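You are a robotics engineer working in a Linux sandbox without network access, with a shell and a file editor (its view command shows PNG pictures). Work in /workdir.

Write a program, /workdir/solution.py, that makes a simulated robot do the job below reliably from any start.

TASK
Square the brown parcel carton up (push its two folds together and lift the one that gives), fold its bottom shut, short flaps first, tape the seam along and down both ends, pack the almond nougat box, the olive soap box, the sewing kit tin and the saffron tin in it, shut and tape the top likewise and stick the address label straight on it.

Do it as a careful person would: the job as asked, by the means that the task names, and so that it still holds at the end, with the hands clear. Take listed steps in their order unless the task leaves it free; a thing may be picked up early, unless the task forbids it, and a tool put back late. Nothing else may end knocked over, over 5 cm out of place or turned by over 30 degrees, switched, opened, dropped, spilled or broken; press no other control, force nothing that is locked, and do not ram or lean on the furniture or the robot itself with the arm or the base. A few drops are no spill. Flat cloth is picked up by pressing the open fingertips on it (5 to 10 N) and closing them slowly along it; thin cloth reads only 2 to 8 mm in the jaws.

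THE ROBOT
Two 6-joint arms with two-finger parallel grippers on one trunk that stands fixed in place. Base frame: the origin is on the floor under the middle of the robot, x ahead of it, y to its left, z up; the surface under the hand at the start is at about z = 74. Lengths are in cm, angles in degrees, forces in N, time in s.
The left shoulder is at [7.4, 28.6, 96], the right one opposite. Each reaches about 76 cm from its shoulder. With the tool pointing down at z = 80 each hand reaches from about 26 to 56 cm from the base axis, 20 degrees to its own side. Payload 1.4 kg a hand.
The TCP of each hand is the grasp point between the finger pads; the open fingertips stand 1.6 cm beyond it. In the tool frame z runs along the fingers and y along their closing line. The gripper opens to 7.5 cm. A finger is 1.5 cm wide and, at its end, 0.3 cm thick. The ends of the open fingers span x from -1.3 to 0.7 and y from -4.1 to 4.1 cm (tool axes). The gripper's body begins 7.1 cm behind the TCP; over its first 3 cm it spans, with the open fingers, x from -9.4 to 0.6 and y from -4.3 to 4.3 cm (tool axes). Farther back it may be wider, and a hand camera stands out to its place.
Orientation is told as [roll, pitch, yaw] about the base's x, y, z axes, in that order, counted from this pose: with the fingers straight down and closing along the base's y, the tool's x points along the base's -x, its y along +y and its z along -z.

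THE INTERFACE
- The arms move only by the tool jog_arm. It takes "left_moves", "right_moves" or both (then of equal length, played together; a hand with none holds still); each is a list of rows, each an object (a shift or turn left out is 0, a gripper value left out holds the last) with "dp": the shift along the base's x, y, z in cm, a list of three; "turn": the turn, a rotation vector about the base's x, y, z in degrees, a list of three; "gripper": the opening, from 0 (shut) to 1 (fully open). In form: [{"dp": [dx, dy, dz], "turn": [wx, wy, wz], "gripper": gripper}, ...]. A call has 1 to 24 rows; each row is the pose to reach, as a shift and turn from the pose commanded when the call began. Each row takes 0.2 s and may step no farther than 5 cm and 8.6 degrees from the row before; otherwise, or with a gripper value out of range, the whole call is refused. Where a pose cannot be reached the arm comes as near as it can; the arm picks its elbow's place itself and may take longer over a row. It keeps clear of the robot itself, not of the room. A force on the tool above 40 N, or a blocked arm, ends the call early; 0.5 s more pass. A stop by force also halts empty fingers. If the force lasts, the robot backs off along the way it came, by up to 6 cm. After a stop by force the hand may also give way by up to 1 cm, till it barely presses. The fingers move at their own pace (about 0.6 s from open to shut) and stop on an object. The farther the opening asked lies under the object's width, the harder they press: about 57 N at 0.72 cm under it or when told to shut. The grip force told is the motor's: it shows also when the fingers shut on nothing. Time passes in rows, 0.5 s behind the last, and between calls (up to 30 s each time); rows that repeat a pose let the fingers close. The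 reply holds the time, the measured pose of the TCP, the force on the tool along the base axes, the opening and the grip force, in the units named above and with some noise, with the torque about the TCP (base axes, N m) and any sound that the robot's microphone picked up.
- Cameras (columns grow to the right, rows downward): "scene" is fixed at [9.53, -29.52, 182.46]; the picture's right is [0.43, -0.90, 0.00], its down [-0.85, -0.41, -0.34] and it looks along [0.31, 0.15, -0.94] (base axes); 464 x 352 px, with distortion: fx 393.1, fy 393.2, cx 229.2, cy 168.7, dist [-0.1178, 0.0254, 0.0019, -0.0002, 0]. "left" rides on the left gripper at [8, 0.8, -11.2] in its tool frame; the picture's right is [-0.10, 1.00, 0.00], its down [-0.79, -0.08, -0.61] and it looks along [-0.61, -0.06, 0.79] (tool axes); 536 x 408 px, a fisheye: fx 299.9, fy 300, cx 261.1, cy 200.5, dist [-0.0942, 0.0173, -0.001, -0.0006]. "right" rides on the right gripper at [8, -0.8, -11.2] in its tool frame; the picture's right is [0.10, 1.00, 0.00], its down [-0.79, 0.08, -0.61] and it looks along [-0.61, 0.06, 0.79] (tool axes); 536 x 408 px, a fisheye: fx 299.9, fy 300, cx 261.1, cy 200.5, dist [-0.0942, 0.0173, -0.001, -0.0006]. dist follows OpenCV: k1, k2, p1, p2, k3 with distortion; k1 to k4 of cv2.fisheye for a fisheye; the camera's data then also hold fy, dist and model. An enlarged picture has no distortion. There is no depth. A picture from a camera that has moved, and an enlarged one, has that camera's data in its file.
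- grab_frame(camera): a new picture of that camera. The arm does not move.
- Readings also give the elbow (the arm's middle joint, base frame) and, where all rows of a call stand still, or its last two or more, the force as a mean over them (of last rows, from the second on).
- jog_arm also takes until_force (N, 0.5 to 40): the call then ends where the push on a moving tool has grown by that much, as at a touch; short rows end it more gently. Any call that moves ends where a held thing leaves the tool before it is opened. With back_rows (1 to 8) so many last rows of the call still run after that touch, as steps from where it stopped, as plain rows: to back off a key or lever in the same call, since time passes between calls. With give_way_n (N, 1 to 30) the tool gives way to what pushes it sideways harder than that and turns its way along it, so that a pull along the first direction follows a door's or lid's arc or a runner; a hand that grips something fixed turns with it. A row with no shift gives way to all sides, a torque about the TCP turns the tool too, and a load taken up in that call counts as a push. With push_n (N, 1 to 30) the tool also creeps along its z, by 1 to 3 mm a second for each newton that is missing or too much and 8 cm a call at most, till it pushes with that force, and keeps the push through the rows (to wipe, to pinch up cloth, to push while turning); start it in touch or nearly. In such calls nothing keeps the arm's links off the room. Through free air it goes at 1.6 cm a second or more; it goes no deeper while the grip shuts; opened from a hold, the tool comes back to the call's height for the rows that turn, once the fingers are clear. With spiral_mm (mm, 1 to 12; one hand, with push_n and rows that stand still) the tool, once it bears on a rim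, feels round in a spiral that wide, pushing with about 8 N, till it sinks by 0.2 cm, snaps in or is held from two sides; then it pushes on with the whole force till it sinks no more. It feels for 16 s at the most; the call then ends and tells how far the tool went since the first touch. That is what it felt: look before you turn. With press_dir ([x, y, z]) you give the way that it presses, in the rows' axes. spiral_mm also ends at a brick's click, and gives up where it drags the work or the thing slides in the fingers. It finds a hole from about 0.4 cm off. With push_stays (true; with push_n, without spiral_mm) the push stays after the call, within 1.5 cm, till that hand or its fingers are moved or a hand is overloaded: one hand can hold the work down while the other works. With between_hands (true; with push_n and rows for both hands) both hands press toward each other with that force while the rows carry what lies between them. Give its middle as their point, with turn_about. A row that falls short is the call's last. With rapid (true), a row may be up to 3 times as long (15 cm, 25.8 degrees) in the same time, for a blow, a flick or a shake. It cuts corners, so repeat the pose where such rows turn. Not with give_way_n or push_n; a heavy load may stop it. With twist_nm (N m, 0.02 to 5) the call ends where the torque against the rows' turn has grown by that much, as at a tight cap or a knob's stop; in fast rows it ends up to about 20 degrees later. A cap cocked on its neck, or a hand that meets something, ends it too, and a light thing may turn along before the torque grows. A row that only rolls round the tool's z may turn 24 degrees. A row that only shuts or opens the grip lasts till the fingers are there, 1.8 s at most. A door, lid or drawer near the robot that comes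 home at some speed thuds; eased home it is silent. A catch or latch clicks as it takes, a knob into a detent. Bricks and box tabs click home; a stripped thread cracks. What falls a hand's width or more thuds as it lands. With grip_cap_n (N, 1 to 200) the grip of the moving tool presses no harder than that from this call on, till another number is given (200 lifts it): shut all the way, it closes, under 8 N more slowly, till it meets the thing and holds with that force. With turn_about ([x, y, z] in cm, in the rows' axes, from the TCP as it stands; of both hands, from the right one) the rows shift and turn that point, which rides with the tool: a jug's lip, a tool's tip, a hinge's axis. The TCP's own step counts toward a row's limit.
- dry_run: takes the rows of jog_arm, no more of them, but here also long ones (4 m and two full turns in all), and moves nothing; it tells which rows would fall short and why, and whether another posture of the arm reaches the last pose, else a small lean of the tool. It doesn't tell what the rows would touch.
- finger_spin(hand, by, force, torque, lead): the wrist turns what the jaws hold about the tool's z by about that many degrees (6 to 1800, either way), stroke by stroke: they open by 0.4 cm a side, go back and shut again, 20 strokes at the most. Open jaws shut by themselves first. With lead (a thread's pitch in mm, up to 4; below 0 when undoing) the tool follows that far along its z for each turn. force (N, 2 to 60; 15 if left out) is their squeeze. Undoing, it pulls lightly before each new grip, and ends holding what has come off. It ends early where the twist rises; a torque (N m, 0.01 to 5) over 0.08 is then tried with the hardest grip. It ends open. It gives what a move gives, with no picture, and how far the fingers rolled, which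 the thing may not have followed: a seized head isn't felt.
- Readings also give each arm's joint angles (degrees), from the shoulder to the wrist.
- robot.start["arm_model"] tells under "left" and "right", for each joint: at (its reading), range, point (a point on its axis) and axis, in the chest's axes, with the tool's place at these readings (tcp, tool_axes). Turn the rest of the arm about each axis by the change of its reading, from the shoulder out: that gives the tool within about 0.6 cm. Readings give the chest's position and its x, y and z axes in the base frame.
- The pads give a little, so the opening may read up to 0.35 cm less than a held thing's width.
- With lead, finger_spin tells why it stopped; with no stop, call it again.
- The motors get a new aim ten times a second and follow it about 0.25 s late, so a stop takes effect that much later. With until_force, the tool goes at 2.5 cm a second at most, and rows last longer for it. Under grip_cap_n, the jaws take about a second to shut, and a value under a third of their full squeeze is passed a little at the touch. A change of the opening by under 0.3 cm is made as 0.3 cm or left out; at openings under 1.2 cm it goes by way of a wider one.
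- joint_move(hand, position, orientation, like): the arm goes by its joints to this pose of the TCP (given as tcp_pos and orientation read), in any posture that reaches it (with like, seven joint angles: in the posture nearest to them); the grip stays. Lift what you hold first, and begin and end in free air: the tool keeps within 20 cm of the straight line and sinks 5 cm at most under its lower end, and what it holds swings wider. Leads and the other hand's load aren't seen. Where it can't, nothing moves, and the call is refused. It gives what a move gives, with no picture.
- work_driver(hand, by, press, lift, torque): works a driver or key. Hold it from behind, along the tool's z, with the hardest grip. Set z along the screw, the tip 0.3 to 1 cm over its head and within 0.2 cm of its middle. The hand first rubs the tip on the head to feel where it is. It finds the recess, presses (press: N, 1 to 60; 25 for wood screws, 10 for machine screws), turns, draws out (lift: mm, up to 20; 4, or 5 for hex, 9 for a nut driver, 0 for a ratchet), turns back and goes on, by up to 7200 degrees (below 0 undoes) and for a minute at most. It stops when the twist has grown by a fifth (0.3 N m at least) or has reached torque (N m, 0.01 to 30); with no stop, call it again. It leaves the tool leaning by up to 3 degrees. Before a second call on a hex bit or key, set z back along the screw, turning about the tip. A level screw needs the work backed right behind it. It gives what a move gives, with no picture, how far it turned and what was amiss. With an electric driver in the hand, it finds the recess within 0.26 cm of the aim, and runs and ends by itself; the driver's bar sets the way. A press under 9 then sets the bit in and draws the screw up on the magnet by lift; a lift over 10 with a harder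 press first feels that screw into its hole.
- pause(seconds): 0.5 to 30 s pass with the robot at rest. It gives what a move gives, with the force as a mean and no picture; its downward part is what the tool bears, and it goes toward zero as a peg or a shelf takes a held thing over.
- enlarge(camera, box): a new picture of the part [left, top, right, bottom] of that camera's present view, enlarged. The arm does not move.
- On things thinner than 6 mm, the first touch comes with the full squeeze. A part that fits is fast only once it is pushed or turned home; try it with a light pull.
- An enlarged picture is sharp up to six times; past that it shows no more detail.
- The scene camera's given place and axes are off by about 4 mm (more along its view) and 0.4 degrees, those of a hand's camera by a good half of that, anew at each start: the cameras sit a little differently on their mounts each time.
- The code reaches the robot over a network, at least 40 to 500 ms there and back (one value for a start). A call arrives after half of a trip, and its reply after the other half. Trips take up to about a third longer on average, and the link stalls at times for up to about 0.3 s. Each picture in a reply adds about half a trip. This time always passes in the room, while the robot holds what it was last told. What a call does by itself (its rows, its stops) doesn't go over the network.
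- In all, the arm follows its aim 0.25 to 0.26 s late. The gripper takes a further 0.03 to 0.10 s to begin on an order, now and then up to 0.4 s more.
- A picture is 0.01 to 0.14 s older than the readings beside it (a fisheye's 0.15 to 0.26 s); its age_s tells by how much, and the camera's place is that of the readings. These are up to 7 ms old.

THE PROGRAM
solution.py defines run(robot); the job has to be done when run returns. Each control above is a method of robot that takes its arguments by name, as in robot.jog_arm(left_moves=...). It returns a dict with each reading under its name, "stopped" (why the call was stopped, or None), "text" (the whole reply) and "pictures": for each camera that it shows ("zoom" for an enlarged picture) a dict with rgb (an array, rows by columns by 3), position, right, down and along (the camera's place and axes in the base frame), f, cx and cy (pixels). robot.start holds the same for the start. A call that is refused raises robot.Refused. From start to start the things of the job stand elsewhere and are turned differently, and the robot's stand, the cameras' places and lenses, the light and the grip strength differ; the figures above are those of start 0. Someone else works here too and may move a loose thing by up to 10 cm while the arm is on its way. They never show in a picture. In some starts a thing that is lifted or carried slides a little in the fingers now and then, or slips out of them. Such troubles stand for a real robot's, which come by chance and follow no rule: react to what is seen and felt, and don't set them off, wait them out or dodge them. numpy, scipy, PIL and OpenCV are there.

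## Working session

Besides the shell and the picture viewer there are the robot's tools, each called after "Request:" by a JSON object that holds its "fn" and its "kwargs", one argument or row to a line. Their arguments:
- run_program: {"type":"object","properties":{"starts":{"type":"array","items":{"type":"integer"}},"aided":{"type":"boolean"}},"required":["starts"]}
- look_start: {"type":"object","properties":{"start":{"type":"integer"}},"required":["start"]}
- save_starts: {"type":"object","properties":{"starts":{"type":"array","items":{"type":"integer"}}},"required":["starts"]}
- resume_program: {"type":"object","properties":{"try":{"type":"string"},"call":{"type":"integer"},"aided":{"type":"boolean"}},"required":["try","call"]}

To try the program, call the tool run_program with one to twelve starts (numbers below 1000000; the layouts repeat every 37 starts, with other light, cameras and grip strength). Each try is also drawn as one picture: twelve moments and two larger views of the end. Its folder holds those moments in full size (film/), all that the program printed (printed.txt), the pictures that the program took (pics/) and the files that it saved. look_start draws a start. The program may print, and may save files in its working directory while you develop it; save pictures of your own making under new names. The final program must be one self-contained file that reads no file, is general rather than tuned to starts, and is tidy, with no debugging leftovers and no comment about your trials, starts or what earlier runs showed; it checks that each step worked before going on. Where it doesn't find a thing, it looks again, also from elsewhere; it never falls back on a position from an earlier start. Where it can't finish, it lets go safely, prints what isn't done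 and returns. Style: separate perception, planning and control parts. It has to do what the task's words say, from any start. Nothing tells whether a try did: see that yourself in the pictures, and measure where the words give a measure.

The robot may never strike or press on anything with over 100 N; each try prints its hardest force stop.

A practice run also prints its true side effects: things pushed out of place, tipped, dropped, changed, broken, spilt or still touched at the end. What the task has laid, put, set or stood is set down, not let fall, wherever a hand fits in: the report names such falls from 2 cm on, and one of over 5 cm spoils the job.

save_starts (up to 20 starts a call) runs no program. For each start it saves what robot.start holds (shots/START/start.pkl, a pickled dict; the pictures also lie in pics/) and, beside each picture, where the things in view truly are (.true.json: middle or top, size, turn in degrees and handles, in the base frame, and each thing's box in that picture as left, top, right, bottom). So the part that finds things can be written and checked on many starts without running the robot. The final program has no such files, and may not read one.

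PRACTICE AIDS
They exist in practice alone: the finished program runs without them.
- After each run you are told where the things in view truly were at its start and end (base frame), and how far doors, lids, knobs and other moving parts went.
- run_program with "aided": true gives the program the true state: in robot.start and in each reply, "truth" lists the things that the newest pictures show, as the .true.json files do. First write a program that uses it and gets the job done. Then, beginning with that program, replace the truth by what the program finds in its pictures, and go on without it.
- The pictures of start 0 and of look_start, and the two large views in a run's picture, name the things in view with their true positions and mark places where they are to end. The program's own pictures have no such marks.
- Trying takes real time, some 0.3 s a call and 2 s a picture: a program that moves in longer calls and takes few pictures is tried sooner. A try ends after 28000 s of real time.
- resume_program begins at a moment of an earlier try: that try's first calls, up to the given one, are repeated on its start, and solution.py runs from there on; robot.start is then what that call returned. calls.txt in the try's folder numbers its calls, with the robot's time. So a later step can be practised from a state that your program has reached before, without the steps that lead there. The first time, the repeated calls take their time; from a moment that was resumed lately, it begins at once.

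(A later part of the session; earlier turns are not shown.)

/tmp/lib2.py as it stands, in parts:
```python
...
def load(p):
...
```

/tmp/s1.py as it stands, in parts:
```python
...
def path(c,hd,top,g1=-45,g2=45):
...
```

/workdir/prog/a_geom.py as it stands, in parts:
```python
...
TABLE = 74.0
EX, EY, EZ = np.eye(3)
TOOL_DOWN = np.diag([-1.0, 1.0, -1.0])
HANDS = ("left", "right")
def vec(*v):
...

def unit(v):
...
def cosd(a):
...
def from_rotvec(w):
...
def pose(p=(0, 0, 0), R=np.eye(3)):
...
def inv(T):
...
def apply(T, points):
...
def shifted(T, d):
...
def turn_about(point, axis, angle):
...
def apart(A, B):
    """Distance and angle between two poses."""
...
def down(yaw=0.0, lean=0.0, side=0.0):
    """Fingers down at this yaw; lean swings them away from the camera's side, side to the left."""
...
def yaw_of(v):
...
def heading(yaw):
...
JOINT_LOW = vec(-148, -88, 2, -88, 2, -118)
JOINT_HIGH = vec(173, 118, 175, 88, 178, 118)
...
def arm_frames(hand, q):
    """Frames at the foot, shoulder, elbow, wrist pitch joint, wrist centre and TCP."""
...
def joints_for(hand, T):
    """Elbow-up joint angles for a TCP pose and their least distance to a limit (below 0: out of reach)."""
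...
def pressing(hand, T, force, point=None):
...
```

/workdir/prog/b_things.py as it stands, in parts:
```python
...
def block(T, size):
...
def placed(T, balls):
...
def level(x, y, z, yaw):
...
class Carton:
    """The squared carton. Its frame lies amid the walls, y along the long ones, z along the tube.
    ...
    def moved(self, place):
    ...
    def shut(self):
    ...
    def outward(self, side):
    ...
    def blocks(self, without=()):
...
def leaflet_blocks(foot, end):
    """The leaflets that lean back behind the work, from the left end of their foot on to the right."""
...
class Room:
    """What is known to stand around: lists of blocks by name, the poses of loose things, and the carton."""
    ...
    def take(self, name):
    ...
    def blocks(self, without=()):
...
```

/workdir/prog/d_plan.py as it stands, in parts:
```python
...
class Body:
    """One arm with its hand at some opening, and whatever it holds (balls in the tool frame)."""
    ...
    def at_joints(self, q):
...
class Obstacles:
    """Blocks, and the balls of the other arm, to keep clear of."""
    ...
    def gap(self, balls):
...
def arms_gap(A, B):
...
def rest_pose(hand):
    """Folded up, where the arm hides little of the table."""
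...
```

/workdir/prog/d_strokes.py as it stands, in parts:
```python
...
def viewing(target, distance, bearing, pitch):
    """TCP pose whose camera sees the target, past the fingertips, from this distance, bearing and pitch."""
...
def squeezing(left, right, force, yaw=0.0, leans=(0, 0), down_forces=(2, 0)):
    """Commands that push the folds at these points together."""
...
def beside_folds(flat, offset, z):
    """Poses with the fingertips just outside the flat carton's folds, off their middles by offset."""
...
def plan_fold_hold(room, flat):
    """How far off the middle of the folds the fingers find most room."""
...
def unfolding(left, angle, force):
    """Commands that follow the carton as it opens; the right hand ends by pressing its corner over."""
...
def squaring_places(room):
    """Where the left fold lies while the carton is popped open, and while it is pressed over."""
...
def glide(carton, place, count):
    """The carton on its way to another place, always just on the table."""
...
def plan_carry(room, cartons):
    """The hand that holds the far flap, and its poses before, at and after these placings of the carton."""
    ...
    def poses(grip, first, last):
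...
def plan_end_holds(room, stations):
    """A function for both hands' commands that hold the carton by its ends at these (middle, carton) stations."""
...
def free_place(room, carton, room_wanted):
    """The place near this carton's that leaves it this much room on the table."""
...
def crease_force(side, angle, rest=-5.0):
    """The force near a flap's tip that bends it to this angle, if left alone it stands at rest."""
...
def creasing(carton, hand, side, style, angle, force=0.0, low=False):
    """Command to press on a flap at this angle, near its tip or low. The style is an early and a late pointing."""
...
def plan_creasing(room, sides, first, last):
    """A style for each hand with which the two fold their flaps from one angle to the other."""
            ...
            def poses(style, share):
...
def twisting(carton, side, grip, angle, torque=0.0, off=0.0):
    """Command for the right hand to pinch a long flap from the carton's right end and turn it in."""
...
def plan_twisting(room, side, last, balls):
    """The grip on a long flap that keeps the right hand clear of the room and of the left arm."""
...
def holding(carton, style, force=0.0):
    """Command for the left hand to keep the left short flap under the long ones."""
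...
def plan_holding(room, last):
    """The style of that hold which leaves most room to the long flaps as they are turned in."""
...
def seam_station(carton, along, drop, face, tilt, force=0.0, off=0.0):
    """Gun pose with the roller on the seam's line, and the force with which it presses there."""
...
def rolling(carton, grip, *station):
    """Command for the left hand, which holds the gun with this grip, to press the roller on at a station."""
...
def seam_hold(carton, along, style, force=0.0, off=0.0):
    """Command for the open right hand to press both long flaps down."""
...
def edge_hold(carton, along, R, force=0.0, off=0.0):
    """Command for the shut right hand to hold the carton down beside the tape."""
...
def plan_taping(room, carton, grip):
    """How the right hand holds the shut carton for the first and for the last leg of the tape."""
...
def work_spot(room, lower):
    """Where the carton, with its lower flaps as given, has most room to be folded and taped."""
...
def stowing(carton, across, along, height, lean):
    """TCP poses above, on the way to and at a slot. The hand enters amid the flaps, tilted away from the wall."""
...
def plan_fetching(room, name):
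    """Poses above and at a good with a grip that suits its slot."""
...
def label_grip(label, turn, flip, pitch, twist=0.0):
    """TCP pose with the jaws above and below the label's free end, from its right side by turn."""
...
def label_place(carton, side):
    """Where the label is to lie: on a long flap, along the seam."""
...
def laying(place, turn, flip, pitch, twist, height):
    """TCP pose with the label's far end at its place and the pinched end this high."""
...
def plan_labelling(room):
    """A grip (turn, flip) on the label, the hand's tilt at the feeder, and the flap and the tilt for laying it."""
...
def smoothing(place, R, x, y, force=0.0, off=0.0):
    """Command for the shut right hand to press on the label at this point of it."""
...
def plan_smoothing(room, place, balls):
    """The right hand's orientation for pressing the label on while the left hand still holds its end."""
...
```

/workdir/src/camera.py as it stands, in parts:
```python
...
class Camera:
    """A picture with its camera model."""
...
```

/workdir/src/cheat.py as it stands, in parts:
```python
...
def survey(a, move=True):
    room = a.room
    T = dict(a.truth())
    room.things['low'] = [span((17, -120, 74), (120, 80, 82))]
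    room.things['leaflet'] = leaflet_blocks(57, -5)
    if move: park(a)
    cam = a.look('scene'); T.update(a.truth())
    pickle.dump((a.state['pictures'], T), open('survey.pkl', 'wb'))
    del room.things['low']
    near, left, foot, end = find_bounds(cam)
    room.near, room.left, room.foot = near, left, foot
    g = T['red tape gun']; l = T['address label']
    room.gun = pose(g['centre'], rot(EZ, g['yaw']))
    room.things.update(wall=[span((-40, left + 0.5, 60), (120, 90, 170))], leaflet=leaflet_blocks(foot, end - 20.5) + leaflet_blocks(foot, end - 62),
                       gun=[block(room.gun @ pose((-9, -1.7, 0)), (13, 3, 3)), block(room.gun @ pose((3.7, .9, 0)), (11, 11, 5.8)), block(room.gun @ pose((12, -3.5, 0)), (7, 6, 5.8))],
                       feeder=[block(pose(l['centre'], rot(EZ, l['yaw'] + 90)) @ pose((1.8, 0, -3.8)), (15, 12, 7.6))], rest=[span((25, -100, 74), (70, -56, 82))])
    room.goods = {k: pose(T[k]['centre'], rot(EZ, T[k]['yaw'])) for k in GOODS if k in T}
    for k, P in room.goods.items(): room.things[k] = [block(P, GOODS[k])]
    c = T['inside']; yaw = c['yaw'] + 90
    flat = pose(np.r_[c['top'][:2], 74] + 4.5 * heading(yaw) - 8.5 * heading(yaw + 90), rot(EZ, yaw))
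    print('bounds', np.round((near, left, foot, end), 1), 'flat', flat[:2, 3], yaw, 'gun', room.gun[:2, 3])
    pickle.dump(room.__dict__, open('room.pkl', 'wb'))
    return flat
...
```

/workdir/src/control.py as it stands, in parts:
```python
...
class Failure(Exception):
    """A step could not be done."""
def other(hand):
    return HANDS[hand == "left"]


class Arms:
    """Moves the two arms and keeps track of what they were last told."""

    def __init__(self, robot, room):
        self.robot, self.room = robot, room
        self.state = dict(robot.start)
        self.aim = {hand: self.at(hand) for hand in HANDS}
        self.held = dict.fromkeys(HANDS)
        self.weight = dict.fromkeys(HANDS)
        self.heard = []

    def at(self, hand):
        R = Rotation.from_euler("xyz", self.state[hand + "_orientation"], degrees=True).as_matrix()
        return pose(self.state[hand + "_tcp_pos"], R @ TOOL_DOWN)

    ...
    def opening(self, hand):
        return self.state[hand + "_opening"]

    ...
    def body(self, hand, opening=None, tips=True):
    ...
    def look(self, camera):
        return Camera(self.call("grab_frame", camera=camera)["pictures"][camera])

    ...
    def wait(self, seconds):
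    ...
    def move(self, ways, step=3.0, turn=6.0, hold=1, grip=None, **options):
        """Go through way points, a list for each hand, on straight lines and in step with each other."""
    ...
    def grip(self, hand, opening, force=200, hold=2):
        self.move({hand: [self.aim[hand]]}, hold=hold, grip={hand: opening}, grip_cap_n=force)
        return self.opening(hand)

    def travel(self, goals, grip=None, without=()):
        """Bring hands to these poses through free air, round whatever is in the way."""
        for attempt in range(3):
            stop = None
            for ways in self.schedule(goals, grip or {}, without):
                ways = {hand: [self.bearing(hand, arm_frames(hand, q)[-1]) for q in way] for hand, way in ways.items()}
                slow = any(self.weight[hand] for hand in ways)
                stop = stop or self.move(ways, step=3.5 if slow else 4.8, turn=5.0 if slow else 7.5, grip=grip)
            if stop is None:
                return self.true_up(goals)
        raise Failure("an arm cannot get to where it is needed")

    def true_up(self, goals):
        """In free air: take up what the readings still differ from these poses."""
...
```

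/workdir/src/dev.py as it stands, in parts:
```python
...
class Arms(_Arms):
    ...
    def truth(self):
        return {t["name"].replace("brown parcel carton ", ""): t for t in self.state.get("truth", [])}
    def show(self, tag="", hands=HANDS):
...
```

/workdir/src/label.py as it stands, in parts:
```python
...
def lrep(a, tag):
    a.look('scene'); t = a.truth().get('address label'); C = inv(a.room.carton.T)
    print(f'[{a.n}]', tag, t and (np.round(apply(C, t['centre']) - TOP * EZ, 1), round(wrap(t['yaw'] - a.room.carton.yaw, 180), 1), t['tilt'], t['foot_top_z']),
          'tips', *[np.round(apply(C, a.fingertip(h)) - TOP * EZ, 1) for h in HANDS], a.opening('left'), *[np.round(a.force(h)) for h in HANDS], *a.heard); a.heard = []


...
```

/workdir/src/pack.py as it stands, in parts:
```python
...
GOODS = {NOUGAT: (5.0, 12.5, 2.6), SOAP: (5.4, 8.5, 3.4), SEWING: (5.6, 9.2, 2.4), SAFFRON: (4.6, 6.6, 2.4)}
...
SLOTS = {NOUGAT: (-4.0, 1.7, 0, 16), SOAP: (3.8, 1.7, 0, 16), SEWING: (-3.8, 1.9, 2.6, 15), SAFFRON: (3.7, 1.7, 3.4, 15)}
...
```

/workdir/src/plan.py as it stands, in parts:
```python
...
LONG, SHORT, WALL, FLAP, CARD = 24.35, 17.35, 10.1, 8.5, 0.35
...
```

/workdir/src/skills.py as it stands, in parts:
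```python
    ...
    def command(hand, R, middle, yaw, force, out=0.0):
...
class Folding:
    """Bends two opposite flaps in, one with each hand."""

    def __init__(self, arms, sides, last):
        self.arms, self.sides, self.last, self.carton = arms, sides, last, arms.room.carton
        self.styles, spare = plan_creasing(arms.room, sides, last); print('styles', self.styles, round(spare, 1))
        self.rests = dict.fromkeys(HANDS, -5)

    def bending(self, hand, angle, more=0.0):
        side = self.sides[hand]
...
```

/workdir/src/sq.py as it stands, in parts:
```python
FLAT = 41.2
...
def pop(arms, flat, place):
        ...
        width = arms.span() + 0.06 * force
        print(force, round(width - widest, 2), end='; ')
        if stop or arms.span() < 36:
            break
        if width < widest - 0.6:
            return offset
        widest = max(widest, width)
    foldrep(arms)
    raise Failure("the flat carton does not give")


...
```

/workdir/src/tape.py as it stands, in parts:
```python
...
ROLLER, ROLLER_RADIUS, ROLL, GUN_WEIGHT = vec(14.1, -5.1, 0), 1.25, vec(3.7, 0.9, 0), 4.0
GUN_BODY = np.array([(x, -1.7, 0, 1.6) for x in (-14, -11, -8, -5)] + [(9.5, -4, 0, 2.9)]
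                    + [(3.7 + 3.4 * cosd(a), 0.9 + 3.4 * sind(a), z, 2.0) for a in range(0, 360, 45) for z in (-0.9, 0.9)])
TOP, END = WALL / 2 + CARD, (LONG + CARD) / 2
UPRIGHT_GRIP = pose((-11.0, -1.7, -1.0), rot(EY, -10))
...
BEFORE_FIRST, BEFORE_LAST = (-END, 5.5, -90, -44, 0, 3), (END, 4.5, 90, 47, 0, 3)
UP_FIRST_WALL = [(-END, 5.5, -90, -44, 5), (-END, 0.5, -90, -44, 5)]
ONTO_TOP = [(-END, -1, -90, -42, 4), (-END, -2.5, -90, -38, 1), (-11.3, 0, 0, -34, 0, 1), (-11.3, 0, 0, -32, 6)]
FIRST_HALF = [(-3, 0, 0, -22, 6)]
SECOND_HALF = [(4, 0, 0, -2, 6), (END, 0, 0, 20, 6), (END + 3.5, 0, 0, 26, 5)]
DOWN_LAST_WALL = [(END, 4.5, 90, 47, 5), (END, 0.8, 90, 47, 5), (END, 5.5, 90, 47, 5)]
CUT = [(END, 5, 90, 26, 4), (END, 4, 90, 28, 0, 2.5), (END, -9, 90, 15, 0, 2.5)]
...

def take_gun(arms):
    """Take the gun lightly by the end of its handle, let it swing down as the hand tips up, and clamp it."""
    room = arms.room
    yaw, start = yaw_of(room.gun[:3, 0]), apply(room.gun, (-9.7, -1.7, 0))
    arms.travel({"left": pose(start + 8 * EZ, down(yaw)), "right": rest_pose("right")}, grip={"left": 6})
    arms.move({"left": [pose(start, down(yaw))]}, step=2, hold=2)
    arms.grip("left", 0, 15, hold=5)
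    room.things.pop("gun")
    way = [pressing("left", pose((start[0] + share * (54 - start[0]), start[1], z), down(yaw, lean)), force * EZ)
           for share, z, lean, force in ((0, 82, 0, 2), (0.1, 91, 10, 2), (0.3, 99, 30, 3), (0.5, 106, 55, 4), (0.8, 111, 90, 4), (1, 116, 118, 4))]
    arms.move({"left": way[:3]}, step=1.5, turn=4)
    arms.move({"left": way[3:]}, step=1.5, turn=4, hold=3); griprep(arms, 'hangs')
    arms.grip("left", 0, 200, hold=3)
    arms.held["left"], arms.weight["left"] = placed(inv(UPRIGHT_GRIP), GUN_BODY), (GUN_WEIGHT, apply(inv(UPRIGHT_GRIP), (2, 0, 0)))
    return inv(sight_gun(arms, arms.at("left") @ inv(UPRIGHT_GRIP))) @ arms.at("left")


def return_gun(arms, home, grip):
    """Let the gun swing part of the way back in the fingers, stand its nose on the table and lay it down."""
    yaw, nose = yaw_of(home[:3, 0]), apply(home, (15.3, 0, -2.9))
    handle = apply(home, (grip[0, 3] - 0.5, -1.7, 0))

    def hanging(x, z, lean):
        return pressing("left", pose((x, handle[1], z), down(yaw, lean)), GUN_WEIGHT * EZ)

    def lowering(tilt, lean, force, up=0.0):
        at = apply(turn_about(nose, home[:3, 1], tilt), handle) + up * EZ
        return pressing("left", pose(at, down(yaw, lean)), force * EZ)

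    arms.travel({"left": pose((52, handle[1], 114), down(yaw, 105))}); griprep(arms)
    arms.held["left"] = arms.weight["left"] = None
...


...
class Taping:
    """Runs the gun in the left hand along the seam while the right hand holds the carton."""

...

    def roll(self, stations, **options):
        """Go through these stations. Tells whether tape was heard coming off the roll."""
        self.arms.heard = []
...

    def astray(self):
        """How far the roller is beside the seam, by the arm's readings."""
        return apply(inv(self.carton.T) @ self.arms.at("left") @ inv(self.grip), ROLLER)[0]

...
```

```bash
cd /workdir/prog && python3 - <<'E'
s=open('/workdir/src/control.py').read()
s=s.replace('''    return HANDS[hand == "left"]

''','''    return HANDS[hand == "left"]


def together(commands):
    """A list of commands for both hands as a way for each."""
    return {hand: [command[hand] for command in commands] for hand in commands[0]}

''')
s=s.replace('''        self.weight = dict.fromkeys(HANDS)
''','''        self.weight = dict.fromkeys(HANDS)
        self.rests = {hand: rest_pose(hand) for hand in HANDS}
''')
s=s.replace('''        return self.opening(hand)

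    def travel''','''
    def holds(self, hand, width):
        """Whether the jaws stand as they would on a thing this wide."""
        return max(width - 0.45, width / 2) < self.opening(hand) < width + 0.45

    def park(self, *hands):
        goals = {hand: self.rests[hand] for hand in hands or HANDS if apart(self.aim[hand], self.rests[hand])[0] > 2}
        if goals:
            self.travel(goals)

    def travel''')
s=s.replace('''            if stop is None:
                return self.true_up(goals)
''','''            if stop is None or all(np.less(apart(self.at(hand), T), (2, 6)).all() for hand, T in goals.items()):
                return self.true_up(goals)
''')
open('e_control.py','w').write(s)
E
cat > g_job.py <<'E'


# ======================================================================================
# The job, step by step
# ======================================================================================

# --------------------------------------------------------------------------------------
# Squaring up
# --------------------------------------------------------------------------------------

def pop(arms, eyes, place):
    """Push the folds together, lift the right one and push on till the carton gives. Returns its left fold."""
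    room = arms.room
    for attempt in range(3):
        flat = room.poses["flat"]
        offset = plan_fold_hold(room, flat)
        arms.travel(beside_folds(flat, offset, 7), grip=dict.fromkeys(HANDS, 0))
        if np.less(apart(flat, eyes.flat()), (0.7, 3)).all():
            break
    yaw, left, place = yaw_of(flat[:3, 0]), apply(flat, (offset, FLAT / 2, 0)), place + offset * EX

    def held(share, force, lift, leans):
        turned, at = yaw * (1 - share), left + share * (place - left)
        return squeezing(at, at + FLAT * unit(FLAT * heading(turned - 90) + lift * EZ), force, turned, leans, (2, 2 * (lift == 0)))

    arms.move(together([beside_folds(flat, offset, -0.7)]), step=1.5)
    way = [held(0, 0, 0, (0, 0)), held(0, 9, 0, (0, 0)), held(0, 9, 3, (0, 8)), held(0, 9, 7, (0, 14))]
    arms.move(together(way + [held(share, 9, 7, (29 * share ** 2, 14)) for share in (0.25, 0.5, 0.75, 1)]), step=1.5)
    widest = arms.span() + 0.06 * 9
    for force, lean in ((14, 6), (18, -4), (21, -12), (24, -15), (27, -18), (30, -18), (33, -18)):
        stop = arms.move(together([held(1, force, 7.5, (29, lean))]), step=1.5, turn=4.0)
        width = arms.span() + 0.06 * force
        if stop or arms.span() < 36:
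            break
        if width < widest - 0.6:
            return place
        widest = max(widest, width)
    return None


def press_over(arms, left, first, seconds):
    """Press the tube's corner well past square and hold it there, since the creases spring back."""
    arms.move({"right": [unfolding(left, angle, 0)["right"] for angle in range(first, 151, 5)]}, step=2)
    arms.wait(seconds)
    back = [unfolding(left, angle, 0)["right"] for angle in range(140, 79, -10)]
    arms.move({"right": back + [shifted(back[-1], (0, -8, 6))]}, step=2)


def square_up(arms, eyes):
    room = arms.room
    start, end = squaring_places(room)
    left = pop(arms, eyes, start)
    if left is None:
        raise Failure("the flat carton does not give")
    room.take("flat")
    forces = [(28, 18), (33, 10), (40, 6), (50, 4)] + [(angle, 3 if angle < 90 else 1.5) for angle in range(55, 101, 5)]
    arms.move(together([unfolding(left + np.clip((angle - 50) / 45, 0, 1) * (end - start), angle, force)
                        for angle, force in forces]), step=2)
    left = left + end - start
    off = shifted(arms.aim["left"], (0, 4, 2))
    arms.move({"left": [off, shifted(off, (-2, 5, 8)), pose((34, end[1] + 24, 97), down(0, 0, -20))]}, hold=0)
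    press_over(arms, left, 105, 25)
    room.carton = Carton((end[0], end[1] - LONG / 2, 0, 0))
    for attempt in range(3):
        corner = eyes.carton()
        if corner > 90 or attempt == 2:
            break
        left = vec(*room.carton.place[:2], TABLE) + (LONG + SHORT * cosd(corner)) / 2 * EY
        arms.travel({"right": shifted(unfolding(left, corner, 0)["right"], (0, -5, 3))})
        press_over(arms, left, int(corner), 45)
    if not 80 < corner < 105:
        raise Failure("the carton does not stay square")


# --------------------------------------------------------------------------------------
# Moving the carton
# --------------------------------------------------------------------------------------

def carry(arms, place):
    """Pinch the far flap, raise the carton by it if it lies, and stand it at this place."""
    room, lying = arms.room, arms.room.carton.place[3] < 45
    cartons = glide(room.carton, place, 10 if lying else 5)
    before, *way, after = plan_carry(room, cartons)
    lifted = [arms.bearing("right", shifted(T, 0.8 * EZ), [(1.2 * EZ, carton.T[:3, 3])]) for T, carton in zip(way, cartons)]
    arms.travel({"right": before}, grip={"right": 6.0})
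    arms.move({"right": way[:1]}, step=1.5)
    if lying:
        arms.grip("right", 0, 4, hold=6)
        if not arms.holds("right", CARD):
            arms.grip("right", 6.0)
            arms.move({"right": [before]})
            return
        arms.move({"right": lifted[1:4]}, step=1.2, turn=4.0)
    arms.grip("right", 0, 35, hold=5)
    arms.move({"right": lifted[3 * lying:]}, step=2.0, turn=4.0)
    arms.move({"right": [shifted(way[-1], -0.3 * EZ)]}, step=0.6)
    room.carton = cartons[-1]
    arms.grip("right", 3.5)
    arms.move({"right": [after]})


def stand_at(arms, eyes, place):
    for attempt in range(4):
        astray = arms.room.carton.place - place
        if np.hypot(*astray[:2]) < 1.2 + 0.5 * attempt and abs(astray[2]) < 2.5 + attempt and astray[3] == 0:
            return
        carry(arms, place - (attempt > 0) * 0.5 * np.clip(astray, -3, 3) * (1, 1, 1, 0))
        eyes.carton()
    if arms.room.carton.place[3] < 45:
        raise Failure("the carton does not stand up")


def lay_down(arms, eyes):
    """Lift the carton between two fingertips, off its middle, so that it swings over; set it down on its side."""
    room, first = arms.room, arms.room.carton
    last = Carton(first.place * (1, 1, 0.5, 0) + (4, 0, 0, 0), 0, 90)
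    last = last.moved(free_place(room, last, 2.5))
    start, end = apply(first.T, (-5.5, 0, 0.5)), apply(last.T, (5.5, 0, -0.5))
    aloft = vec(*end[:2], TABLE + 21)
    hold = plan_end_holds(room, [(start, first), (aloft, last), (end, last)])
    arms.travel(hold(start, first.yaw, 0, 3), grip=dict.fromkeys(HANDS, 0))
    arms.move(together([hold(start, first.yaw, 0), hold(start, first.yaw, 15)]), step=1.2, turn=3, grip_cap_n=200)
    arms.move(together([hold(aloft + 0.7 * (start - aloft) * (1, 1, 0), first.yaw, 15), hold(aloft, last.yaw, 15)]), step=1.2, hold=3)
    arms.move(together([hold(end + 3 * EZ, last.yaw, 15), hold(end, last.yaw, 15)]), step=1.0)
    arms.move(together([hold(end, last.yaw, 0), hold(end, last.yaw, 0, 3)]), step=1.2, turn=3)
    room.carton = last
    eyes.carton()


def turn_parcel(arms, eyes):
    """Slide the parcel round between two fingertips till its seam runs across."""
    room = arms.room
    for attempt in range(2):
        if abs(room.carton.yaw) < 12:
            return
        place = free_place(room, room.carton.moved(room.carton.place * (1, 1, 0, 1)), 4)
        stations = [(apply(carton.T, (0, 0, 1.5)), carton) for carton in glide(room.carton, place + (0, 0, 7, 0), 5)]
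        hold, way = plan_end_holds(room, stations[::2]), [(middle, carton.yaw) for middle, carton in stations]
        arms.travel(hold(*way[0], 0, 3), grip=dict.fromkeys(HANDS, 0))
        arms.move(together([hold(*way[0], 0)] + [hold(*station, 9) for station in way]), step=1.2, turn=3, grip_cap_n=200)
        arms.move(together([hold(*way[-1], 0), hold(*way[-1], 0, 3)]), step=1.2, turn=3)
        room.carton = room.carton.moved(place)
        eyes.carton()


# --------------------------------------------------------------------------------------
# Folding
# --------------------------------------------------------------------------------------

SHORT_FLAPS, LONG_FLAPS = dict(left="left", right="right"), dict(left="near", right="far")
OUTSIDE, TWISTED, SPRING_BACK = -27, 50, 0.6


class Folding:
    """Bends two opposite flaps in, one with each hand."""

    def __init__(self, arms, sides, last):
        self.arms, self.sides, self.carton = arms, sides, arms.room.carton
        self.rests = {hand: self.carton.upper[side] or -5 for hand, side in sides.items()}
        first = OUTSIDE + max(0, min(self.rests.values()))
        self.styles = plan_creasing(arms.room, sides, first, last)
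        arms.travel({hand: self.bending(hand, first) for hand in HANDS}, grip=dict.fromkeys(HANDS, 0))

    def bending(self, hand, angle):
        side = self.sides[hand]
        return creasing(self.carton, hand, side, self.styles[hand], angle, crease_force(side, angle, self.rests[hand]))

    def backed(self, hand, angle):
        """Commands with which one hand bends its flap and the other takes that push up, low on its own."""
        backer = other(hand)
        push = crease_force(self.sides[hand], angle, self.rests[hand]) * cosd(angle)
        stands = self.rests[backer] + 1.5 * push
        return {hand: self.bending(hand, angle),
                backer: creasing(self.carton, backer, self.sides[backer], self.styles[backer], stands, push / cosd(stands), True)}

    def break_creases(self):
        for hand in HANDS[::-1]:
            self.arms.move(together([self.backed(hand, angle) for angle in (-18, -5, 4, 12, 20, 30, 40, 50, 60)]), step=1.2, turn=4.0)
            self.rests[hand] = 30
            self.arms.move(together([self.backed(hand, angle) for angle in (45, 30, 20)]), step=1.5, turn=4.0, hold=0)

    def bend(self, first, last, hands=HANDS):
        self.arms.move({hand: [self.bending(hand, angle) for angle in range(first, last + 1, 10)] for hand in hands}, step=1.2, turn=4.0)
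        self.carton.upper.update({self.sides[hand]: last for hand in hands})

    def let_go(self, rest, hands=HANDS):
        self.rests.update(dict.fromkeys(hands, rest))
        ways = {hand: [self.bending(hand, angle) for angle in range(self.carton.upper[self.sides[hand]] - 10, rest - 26, -10)]
                for hand in hands}
        self.arms.move({hand: way + [shifted(way[-1], 3 * EZ)] for hand, way in ways.items()}, step=2.5)
        self.carton.upper.update({self.sides[hand]: rest for hand in hands})


def fold_long_flaps(arms, eyes):
    folding = Folding(arms, LONG_FLAPS, 100)
    if folding.rests["left"] < 0:
        folding.break_creases()
    folding.bend(20, 100)
    arms.wait(8)
    folding.let_go(53)
    eyes.carton()


def fold_bottom(arms, eyes):
    stand_at(arms, eyes, work_spot(arms.room, 0))
    folding = Folding(arms, SHORT_FLAPS, 140)
    folding.break_creases()
    folding.bend(20, 140)
    arms.wait(8)
    folding.let_go(95)
    eyes.carton()
    fold_long_flaps(arms, eyes)


def twist_in(arms, side):
    """Pinch a long flap and turn it in till its crease has given. Unlike a push, that leaves the carton where it is."""
    carton = arms.room.carton
    grip = plan_twisting(arms.room, side, TWISTED, arms.body("left").at(arms.at("left")))
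    arms.travel({"right": twisting(carton, side, grip, 0, off=6)}, grip={"right": 4.0})
    arms.move({"right": [twisting(carton, side, grip, 0)]}, step=1.5)
    arms.grip("right", 0, 200, hold=4)
    arms.move({"right": [twisting(carton, side, grip, angle, 55) for angle in range(10, TWISTED + 1, 10)]}, step=1.2, turn=4.0, hold=8)
    carton.upper[side] = SPRING_BACK * TWISTED
    arms.move({"right": [twisting(carton, side, grip, carton.upper[side])]}, step=1.2, turn=4.0)
    arms.grip("right", 2.5)
    arms.move({"right": [twisting(carton, side, grip, carton.upper[side], off=6)]})


def fold_top(arms, eyes):
    """The goods keep the left short flap from being folded over, so a finger holds it under the long ones."""
    room = arms.room
    eyes.carton()
    folding = Folding(arms, SHORT_FLAPS, 140)
    folding.break_creases()
    folding.bend(20, 110)
    folding.bend(120, 140, ["right"])
    arms.wait(10)
    folding.let_go(95, ["right"])
    style = plan_holding(room, TWISTED)
    for side in ("far", "near"):
        arms.move({"left": [holding(room.carton, style, 7)]}, step=1.2, turn=4.0)
        eyes.carton("right")
        twist_in(arms, side)
    free = shifted(holding(room.carton, style), 2 * EZ)
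    arms.move({"left": [free, shifted(free, 4 * EZ + 3 * room.carton.outward("left"))]}, step=2)
    room.carton.upper["left"] = 90
    eyes.carton()
    fold_long_flaps(arms, eyes)


# --------------------------------------------------------------------------------------
# Taping
# --------------------------------------------------------------------------------------

def hover(arms, eyes, hand, name, plan, opening):
    """Bring a hand over a thing and look at it from there, till the thing is where it was thought to be."""
    for attempt in range(4):
        expected, (above, at) = arms.room.poses[name], plan()
        arms.travel({hand: above}, grip={hand: opening})
        distance, angle = apart(expected, eyes.close_look(hand, name))
        if distance < 1.5 and angle < 8:
            correction = arms.room.poses[name] @ inv(expected)
            return correction @ above, correction @ at
    raise Failure(f"the {name} does not stay in sight")


def take_gun(arms, eyes):
    """Take the gun lightly by the end of its handle, let it swing down as the hand tips up, and clamp it."""
    room = arms.room

    def plan():
        return [room.poses["gun"] @ pose((-10.0, HANDLE[1], up), down()) for up in (7, 0)]

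    arms.park("right")
    above, at = hover(arms, eyes, "left", "gun", plan, 5.5)
    arms.move({"left": [above, at]}, step=2, hold=2)
    arms.grip("left", 0, 15, hold=5)
    yaw, (x, y, _) = yaw_of(room.take("gun")[:3, 0]), at[:3, 3]
    way = [pressing("left", pose((x + share * (54 - x), y, z), down(yaw, lean)), force * EZ) for share, z, lean, force in
           ((0, 82, 0, 2), (0.1, 91, 10, 2), (0.3, 99, 30, 3), (0.5, 106, 55, 4), (0.8, 111, 90, 4), (1, 116, 118, 4))]
    arms.move({"left": way[:3]}, step=1.5, turn=4)
    arms.move({"left": way[3:]}, step=1.5, turn=4, hold=3)
    arms.grip("left", 0, 200, hold=3)
    if not arms.holds("left", HANDLE_WIDTH):
        raise Failure("the tape gun is not in the hand")
    arms.held["left"] = placed(inv(UPRIGHT_GRIP), GUN_BODY)
    arms.weight["left"] = GUN_WEIGHT, apply(inv(UPRIGHT_GRIP), GUN_MIDDLE)


def return_gun(arms, home, grip):
    """Let the gun swing part of the way back in the fingers, stand its nose on the table and lay it down."""
    yaw, nose = yaw_of(home[:3, 0]), apply(home, (15.3, 0, -GUN_HEIGHT / 2))
    handle = apply(home, (grip[0, 3], HANDLE[1], 0))

    def hanging(x, z, lean):
        return pressing("left", pose((x, handle[1], z), down(yaw, lean)), GUN_WEIGHT * EZ)

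    def lowering(tilt, lean, force, up=0.0):
        return pressing("left", pose(apply(turn_about(nose, home[:3, 1], tilt), handle) + up * EZ, down(yaw, lean)), force * EZ)

    arms.travel({"left": pose((52, handle[1], 114), down(yaw, 105))})
    arms.held["left"] = arms.weight["left"] = None
    arms.grip("left", 0, 15, hold=3)
    arms.move({"left": [hanging(48, 108, 60), hanging(45, 106, 28)]}, step=1.5, turn=4, hold=2)
    arms.grip("left", 0, 200, hold=3)
    arms.move({"left": [lowering(66, 70, 6, 5), lowering(66, 70, 1)]}, step=1.5, turn=4, hold=2)
    arms.move({"left": [lowering(55, 60, -1), lowering(45, 40, -1)]}, step=1.5, turn=4, grip={"left": 0}, grip_cap_n=18)
    arms.move({"left": [lowering(tilt, lean, 0) for tilt, lean in ((35, 22), (25, 8), (12, 0), (0, 0))]}, step=1.5, turn=4, hold=2)
    arms.grip("left", 5.5)
    arms.move({"left": [shifted(arms.aim["left"], 8 * EZ)]})
    arms.room.put("gun", home)


class Taping:
    """Runs the gun in the left hand along the seam while the right hand holds the carton."""

    def __init__(self, arms, eyes):
        self.arms, self.eyes, self.carton = arms, eyes, arms.room.carton
        self.grip, self.aside = UPRIGHT_GRIP, 0.0

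    def roll(self, stations, **options):
        """Go through these stations. Tells whether tape was heard coming off the roll."""
        self.arms.heard = []
        way = [shifted(rolling(self.carton, self.grip, *station), self.aside * self.carton.T[:3, 0]) for station in stations]
        self.arms.move({"left": way}, **{"step": 1.0, "turn": 4.0, "hold": 0, **options})
        return "rip" in self.arms.heard

    def astray(self):
        """How far the roller is beside the seam, by the arm's readings."""
        return apply(inv(self.carton.T) @ self.arms.at("left") @ inv(self.grip), ROLLER)[0]

    def line_up(self, station):
        for attempt in range(3):
            self.roll([station], step=1.5, hold=1)
            if abs(self.astray()) < 0.3:
                break
            self.aside -= self.astray()

    def sight(self):
        """Show the gun to the cameras over the seam and learn how it truly hangs in the hand."""
        sightings = []
        for station in ((END, 0, ON_TOP, 47, 0, 9), (0, 0, ON_TOP, 0, 0, 9), (-END, 0, ON_TOP, -43, 0, 9)):
            if sightings:
                self.roll([station], step=2.5, hold=2)
            else:
                self.arms.travel({"left": seam_station(self.carton, *station)[0] @ self.grip})
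            sightings.append(self.eyes.sight_gun(self.grip))
        self.grip = self.eyes.grip_on_gun(sightings, self.grip)

    def run(self):
        arms, carton = self.arms, self.carton
        self.sight()
        self.roll([(-END, -6, FIRST_WALL, -43, 0, 4)], step=2.5)
        self.line_up(BEFORE_FIRST)
        seam, edge = plan_taping(arms.room, carton.shut(), self.grip)
        arms.travel({"right": seam_hold(carton, *seam, 0, 8.5)}, grip={"right": 7.5})
        arms.move({"right": [seam_hold(carton, *seam, force, off) for force, off in ((0, 5), (8, 3.5), (12, 0))]}, step=1.2)
        arms.room.carton = carton.shut()
        self.roll(UP_FIRST_WALL)
        self.roll(ONTO_TOP)
        self.aside -= 0.7 * self.astray()
        self.roll(FIRST_HALF)
        arms.move({"right": [seam_hold(carton, *seam, 0, 0), seam_hold(carton, *seam, 0, 3)]}, step=2, hold=0)
        arms.move({"right": [edge_hold(carton, *edge, force, off) for force, off in ((0, 3), (0, 0), (12, 0))]}, step=2, grip={"right": 0})
        for station in SECOND_HALF:
            self.aside -= 0.7 * self.astray()
            self.roll([station])
        self.roll(OFF_TOP)
        self.line_up(BEFORE_LAST)
        self.roll(DOWN_LAST_WALL)
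        self.roll(CUT, step=2)
        self.roll([(-8, 0, ON_TOP, -8, 0, 7)], step=3)
        arms.move({"right": [edge_hold(carton, *edge, 0, 4)]})
        arms.park("right")


def tape_seam(arms, eyes):
    take_gun(arms, eyes)
    taping = Taping(arms, eyes)
    taping.run()
    return_gun(arms, arms.room.poses["gun"], taping.grip)
    eyes.carton()


# --------------------------------------------------------------------------------------
# Packing and labelling
# --------------------------------------------------------------------------------------

def turn_over(arms, eyes):
    lay_down(arms, eyes)
    stand_at(arms, eyes, work_spot(arms.room, 90))


def pack(arms, eyes, name):
    room, (width, length, _) = arms.room, GOODS[name]
    above, at = hover(arms, eyes, "right", name, lambda: plan_fetching(room, name), 7.5)
    arms.move({"right": [above, at]}, step=1.5, hold=2)
    arms.grip("right", 0, 14, hold=5)
    if not arms.holds("right", width):
        raise Failure(f"the {name} is not in the hand")
    arms.held["right"] = placed(inv(at) @ room.take(name), np.array([(0, y, 0, width / 2) for y in (1 - length / 2, 0, length / 2 - 1)]))
    arms.move({"right": [above]}, step=1.5)
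    stow = stowing(room.carton, *SLOTS[name])
    arms.travel({"right": stow[0]})
    arms.move({"right": stow[1:]}, step=1.5, hold=2)
    arms.grip("right", width + 1.1)
    arms.held["right"] = None
    arms.move({"right": stow[-2::-1]}, step=2)


def stick_label(arms, eyes):
    room = arms.room
    turn_parcel(arms, eyes)
    arms.travel({"left": viewing(room.poses["label"][:3, 3], 22, 0, 65)}, grip={"left": 4.5})
    label = eyes.close_look("left", "label")
    grip, tilt, (side, *lay) = plan_labelling(room)
    pinch = shifted(label_grip(label, *grip, *tilt), 0.9 * EZ)
    arms.travel({"left": shifted(pinch, -4 * label[:3, 0])})
    arms.move({"left": [pinch]}, step=1, hold=2)
    arms.grip("left", 0, 200, hold=4)
    arms.move({"left": [shifted(pinch, up * EZ - back * label[:3, 0]) for up, back in ((1.5, 1), (5, 1), (11, 0))]}, step=0.8)
    place = label_place(room.carton, side)
    arms.travel({"left": laying(place, *grip, *lay, 10)})
    place = eyes.aim_label(place)
    R = plan_smoothing(room, place, arms.body("left").at(laying(place, *grip, *lay, 1.2)))
    arms.travel({"right": smoothing(place, R, 9, 0, 0, 6)}, grip={"right": 0})
    arms.move({"left": [laying(place, *grip, *lay, height) for height in (10, 7, 5.5, 4, 2.5, 1.2)]}, step=0.5, hold=2)
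    arms.move({"right": [smoothing(place, R, 3.5, 0, *press) for press in ((0, 3), (0, 0), (6, 0))]}, step=1.5)
    arms.grip("left", 0.9)
    arms.move({"left": [shifted(arms.aim["left"], up * EZ - back * place[:3, 0]) for up, back in ((0, 4), (5, 7))]}, step=0.7)
    arms.park("left")
    spots = [(0, 0), (-4.2, 0), (-4.2, 2.6), (0, 2.6), (4.2, 2.6), (4.2, -2.6), (0, -2.6), (-4.2, -2.6)]
    arms.move({"right": [smoothing(place, R, 3.5, 0, 0, 2)] + [
        smoothing(place, R, *spot, *press) for spot in spots for press in ((0, 2), (0, 0), (6, 0), (6, 0), (0, 0), (0, 2))]}, step=1.5)
    arms.park()


STEPS = [("look the table over", lambda arms, eyes: eyes.survey()), ("square the carton up", square_up),
         ("fold the bottom shut", fold_bottom), ("tape the bottom", tape_seam), ("turn the carton over", turn_over),
         *[(f"pack the {name}", lambda arms, eyes, name=name: pack(arms, eyes, name)) for name in GOODS],
         ("fold the top shut", fold_top), ("tape the top", tape_seam), ("stick the label on", stick_label)]
E
cat > /tmp/lib.py <<'E'
import pickle,json,glob,sys,os
for f in ('a_geom','b_things','c_see','d_plan','d_strokes','e_control','f_eyes','g_job'):
    if os.path.exists(f'/workdir/prog/{f}.py'): exec(compile(open(f'/workdir/prog/{f}.py').read(),f'/workdir/prog/{f}.py','exec'))
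np.set_printoptions(suppress=True, linewidth=200, precision=2)
def truth1(s,pat='*'):
    T={}
    for f in sorted(glob.glob(f'/workdir/shots/{s}/pics/{pat}.true.json')):
        d=json.load(open(f)); d=d if isinstance(d,list) else d.get('things',d)
        T.update({t['name'].replace('brown parcel carton ',''):t for t in d})
    return T
def truth(s):
    T={}
    if s%37==3: T['red tape gun']=dict(centre=[55.,32.5,76.9],yaw=0.)
    for k in range(s%37,200,37): T.update(truth1(k))
    T.update(truth1(s))
    return T
def start_of(s): return pickle.load(open(f'/workdir/shots/{s}/start.pkl','rb'))
def scene_of(s): return Camera(start_of(s)['pictures']['scene'])
BOUNDS={22:(17,47,57,14),10:(21,58,64.7,17),15:(19,48,60,14),35:(30,63,75,27)}
def bounds(s): return BOUNDS.get(s%37) or pickle.load(open(f'/workdir/prog/bounds/b{s%37}.pkl','rb'))
def layout(s,room=None):
    T=truth(s); room=room or Room(); room.near_edge,left,foot,end=bounds(s)
    g=T['red tape gun']; l=T['address label']; c=T['inside']; yaw=c['yaw']+90
    room.put('flat',level(*(np.r_[c['top'][:2],74]+4.5*heading(yaw)-8.5*heading(yaw+90)),yaw))
    room.put('gun',level(*g['centre'],g['yaw'])); room.put('label',level(*l['centre'],l['yaw']+90))
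    room.things.update(wall=[span((-40,left+.5,60),(120,90,170))],leaflet=leaflet_blocks(foot,end))
    room.things['rest']=[block(level(*t['centre'],t['yaw']),t['size']) for k,t in T.items() if 'size' in t and 'centre' in t and t['centre'][1]<-20 and k not in GOODS and 'leaflet' not in k and t['centre'][2]<85]
    for k in GOODS: room.put(k,level(*T[k]['centre'],T[k]['yaw']))
    return room
def why(body,q,room,without=(),balls=None):
    lim=np.minimum(q-JOINT_LOW,JOINT_HIGH-q); B=body.at_joints(q); T=arm_frames(body.hand,q)[-1]; out=[]
    items=[(k,b) for k,bs in room.things.items() if k not in without for b in bs]+([(f'c{i}',b) for i,b in enumerate(room.carton.blocks(without))] if room.carton is not None and 'carton' not in without else [])
    g,k,b=min(((Obstacles([b]).gap(B),k,b) for k,b in items),key=lambda e:e[0]); o=Obstacles([b]); i=np.argmin([o.gap(B[i:i+1]) for i in range(len(B))])
    return f'{g:.1f} {k}{np.round(apply(inv(T),B[i,:3])).astype(int).tolist()}'.replace(', ',',')
E
mkdir -p bounds; cp /tmp/b[0-9]*.pkl bounds/; cat ../src/camera.py ../src/see.py > c_see.py
cat > /tmp/fake.py <<'E'
exec(open('/tmp/lib.py').read())
import inspect,time
class Fake:
    def __init__(s,n): s.start=start_of(n); s.t=0; s.o=dict(left=7.5,right=7.5)
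    def jog_arm(s,left_moves=None,right_moves=None,**k):
        a=s.arms; out={'stopped':None,'heard':'rip'}; rows={}
        for h,m in (('left',left_moves),('right',right_moves)):
            if m:
                A=a.aim[h]; rows[h]=[pose(A[:3,3]+r['dp'],from_rotvec(r['turn'])@A[:3,:3]) for r in m]; s.o[h]=m[-1].get('gripper',s.o[h]/7.5)*7.5
                T=rows[h][-1]; out.update({h+'_tcp_pos':T[:3,3],h+'_orientation':Rotation.from_matrix(T[:3,:3]@TOOL_DOWN).as_euler('xyz',degrees=True),h+'_opening':s.o[h]})
        n=len(next(iter(rows.values()))); s.t+=.2*n+.8
        st=[f.function for f in inspect.stack(0)]; free='travel' in st
        ph='/'.join([f for f in st[::-1] if f not in ('<module>','dry','jog_arm','call','play','move','grip','<lambda>','true_up','run','__init__')][-2:])
        for i in sorted({*range(0,n,3),n-1}):
            B={}
            for h in HANDS:
                T=rows[h][i] if h in rows else a.aim[h]; q,sp=joints_for(h,T); body=Body(h,s.o[h],a.held[h] if free else None,tips=free); B[h]=body.at_joints(q)
                if h not in rows: continue
                if sp<-1.9:
                    lim=np.minimum(q-JOINT_LOW,JOINT_HIGH-q); s.note(ph,h[0]+'j',sp,f"{sp:.0f} j{np.argmin(lim)+1 if lim.min()<=sp+1e-6 else 'R'}")
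                wo=('flat',) if free else ('carton','flat','table',*GOODS,'gun','label') if any(f in st for f in ('pack','take_gun','return_gun')) else ('carton','flat','table')
                g=Obstacles(a.room.blocks(wo)).gap(B[h])
                if g<-.5: s.note(ph,h[0]+'o',g,why(body,q,a.room,wo))
            g=arms_gap(B['left'],B['right'])
            if g<-.7: s.note(ph,'arms',g,f'{g:.1f}')
        return out
    def note(s,ph,k,v,txt):
        if v<s.notes.get((ph,k),(0,))[0]: s.notes[ph,k]=(v,txt)
    def pause(s,seconds): s.t+=seconds; return {}
class FArms(Arms):
    def holds(s,h,w): return True
    def bearing(s,h,T,loads=()): return T if not loads else super().bearing(h,T,loads)
    def span(s): s.k=getattr(s,'k',0)+1; return 41 if s.k<6 else 39
class FEyes:
    def __init__(s,a,n): s.a=a; s.n=n
    def survey(s): layout(s.n,s.a.room); s.a.park()
    def flat(s): return s.a.room.poses['flat']
    def carton(s,*h): s.a.park(*h); return 92
    def close_look(s,h,n): return s.a.room.poses[n]
    def sight_gun(s,g): return 1
    def grip_on_gun(s,v,g): return g
    def aim_label(s,p): return p
def dry(n):
    r=Fake(n); a=FArms(r,Room()); r.arms=a; e=FEyes(a,n); t=time.process_time(); o=f'== {n}'
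    for i,(what,step) in enumerate(STEPS):
        r.notes={}; step(a,e)
        if i in (2,4): o+=f' spot{a.room.carton.place[:3].astype(int).tolist()}'.replace(', ',',')
        o+=''.join(f' | {i}:{ph} {k} {v[1]}' for (ph,k),v in r.notes.items())
    print(o,f'| t{r.t:.0f} cpu{time.process_time()-t:.0f}',flush=True)
if __name__=='__main__':
    for n in sys.argv[1:]: dry(int(n))
E
cd /workdir; export OMP_NUM_THREADS=1 OPENBLAS_NUM_THREADS=1; time (python3 /tmp/fake.py 7 4 > /tmp/o1 2>&1 & python3 /tmp/fake.py 35 22 > /tmp/o2 2>&1; wait); cat /tmp/o1 /tmp/o2
```

```text
== 7 spot[42,2,-46] spot[42,2,-49] | 9:fold_top lj -4 j4 | 9:fold_long_flaps/bend arms -1.4 | 9:fold_long_flaps/let_go arms -1.6 | t900 cpu19
== 4 spot[42,-2,-46] spot[42,0,-37] | 9:fold_top lj -17 j4 | 9:park/travel lj -12 j4 | 9:fold_long_flaps/bend arms -1.0 | 10:tape_seam/roll lo -2.5 wall[-4,0,-17] | 10:line_up/roll lo -2.4 wall[-4,0,-17] | 10:tape_seam/roll arms -1.3 | 10:line_up/roll arms -1.7 | 11:stick_label lj -11 j6 | 11:park/travel lj -5 j6 | t890 cpu23
== 35 | 1:square_up/pop ro -0.9 olive soap box[-3,-1,-2] spot[43,2,-46] | 3:hover/travel lj -12 jR | 3:tape_seam/take_gun lj -12 jR | 3:tape_seam/return_gun lj -15 jR spot[43,2,-49] | 9:fold_top lj -12 j4 | 9:park/travel lj -6 j4 | 9:fold_long_flaps/bend arms -0.7 | 9:fold_long_flaps/let_go arms -1.0 | 10:hover/travel lj -12 jR | 10:tape_seam/take_gun lj -12 jR | 10:tape_seam/return_gun lj -15 jR | 11:stick_label/travel lj -24 jR | t925 cpu19
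== 22 | 1:square_up lo -0.6 gun[-9,4,-7] spot[40,0,-43] spot[40,1,-46] | 4:turn_over/lay_down lj -8 j4 | 9:fold_top lj -25 j4 | 9:park/travel lj -20 j4 | 9:fold_long_flaps/bend arms -1.3 | 9:fold_long_flaps/let_go arms -1.6 | t883 cpu20
real	0m44.479s
user	1m20.713s
sys	0m1.700s
```

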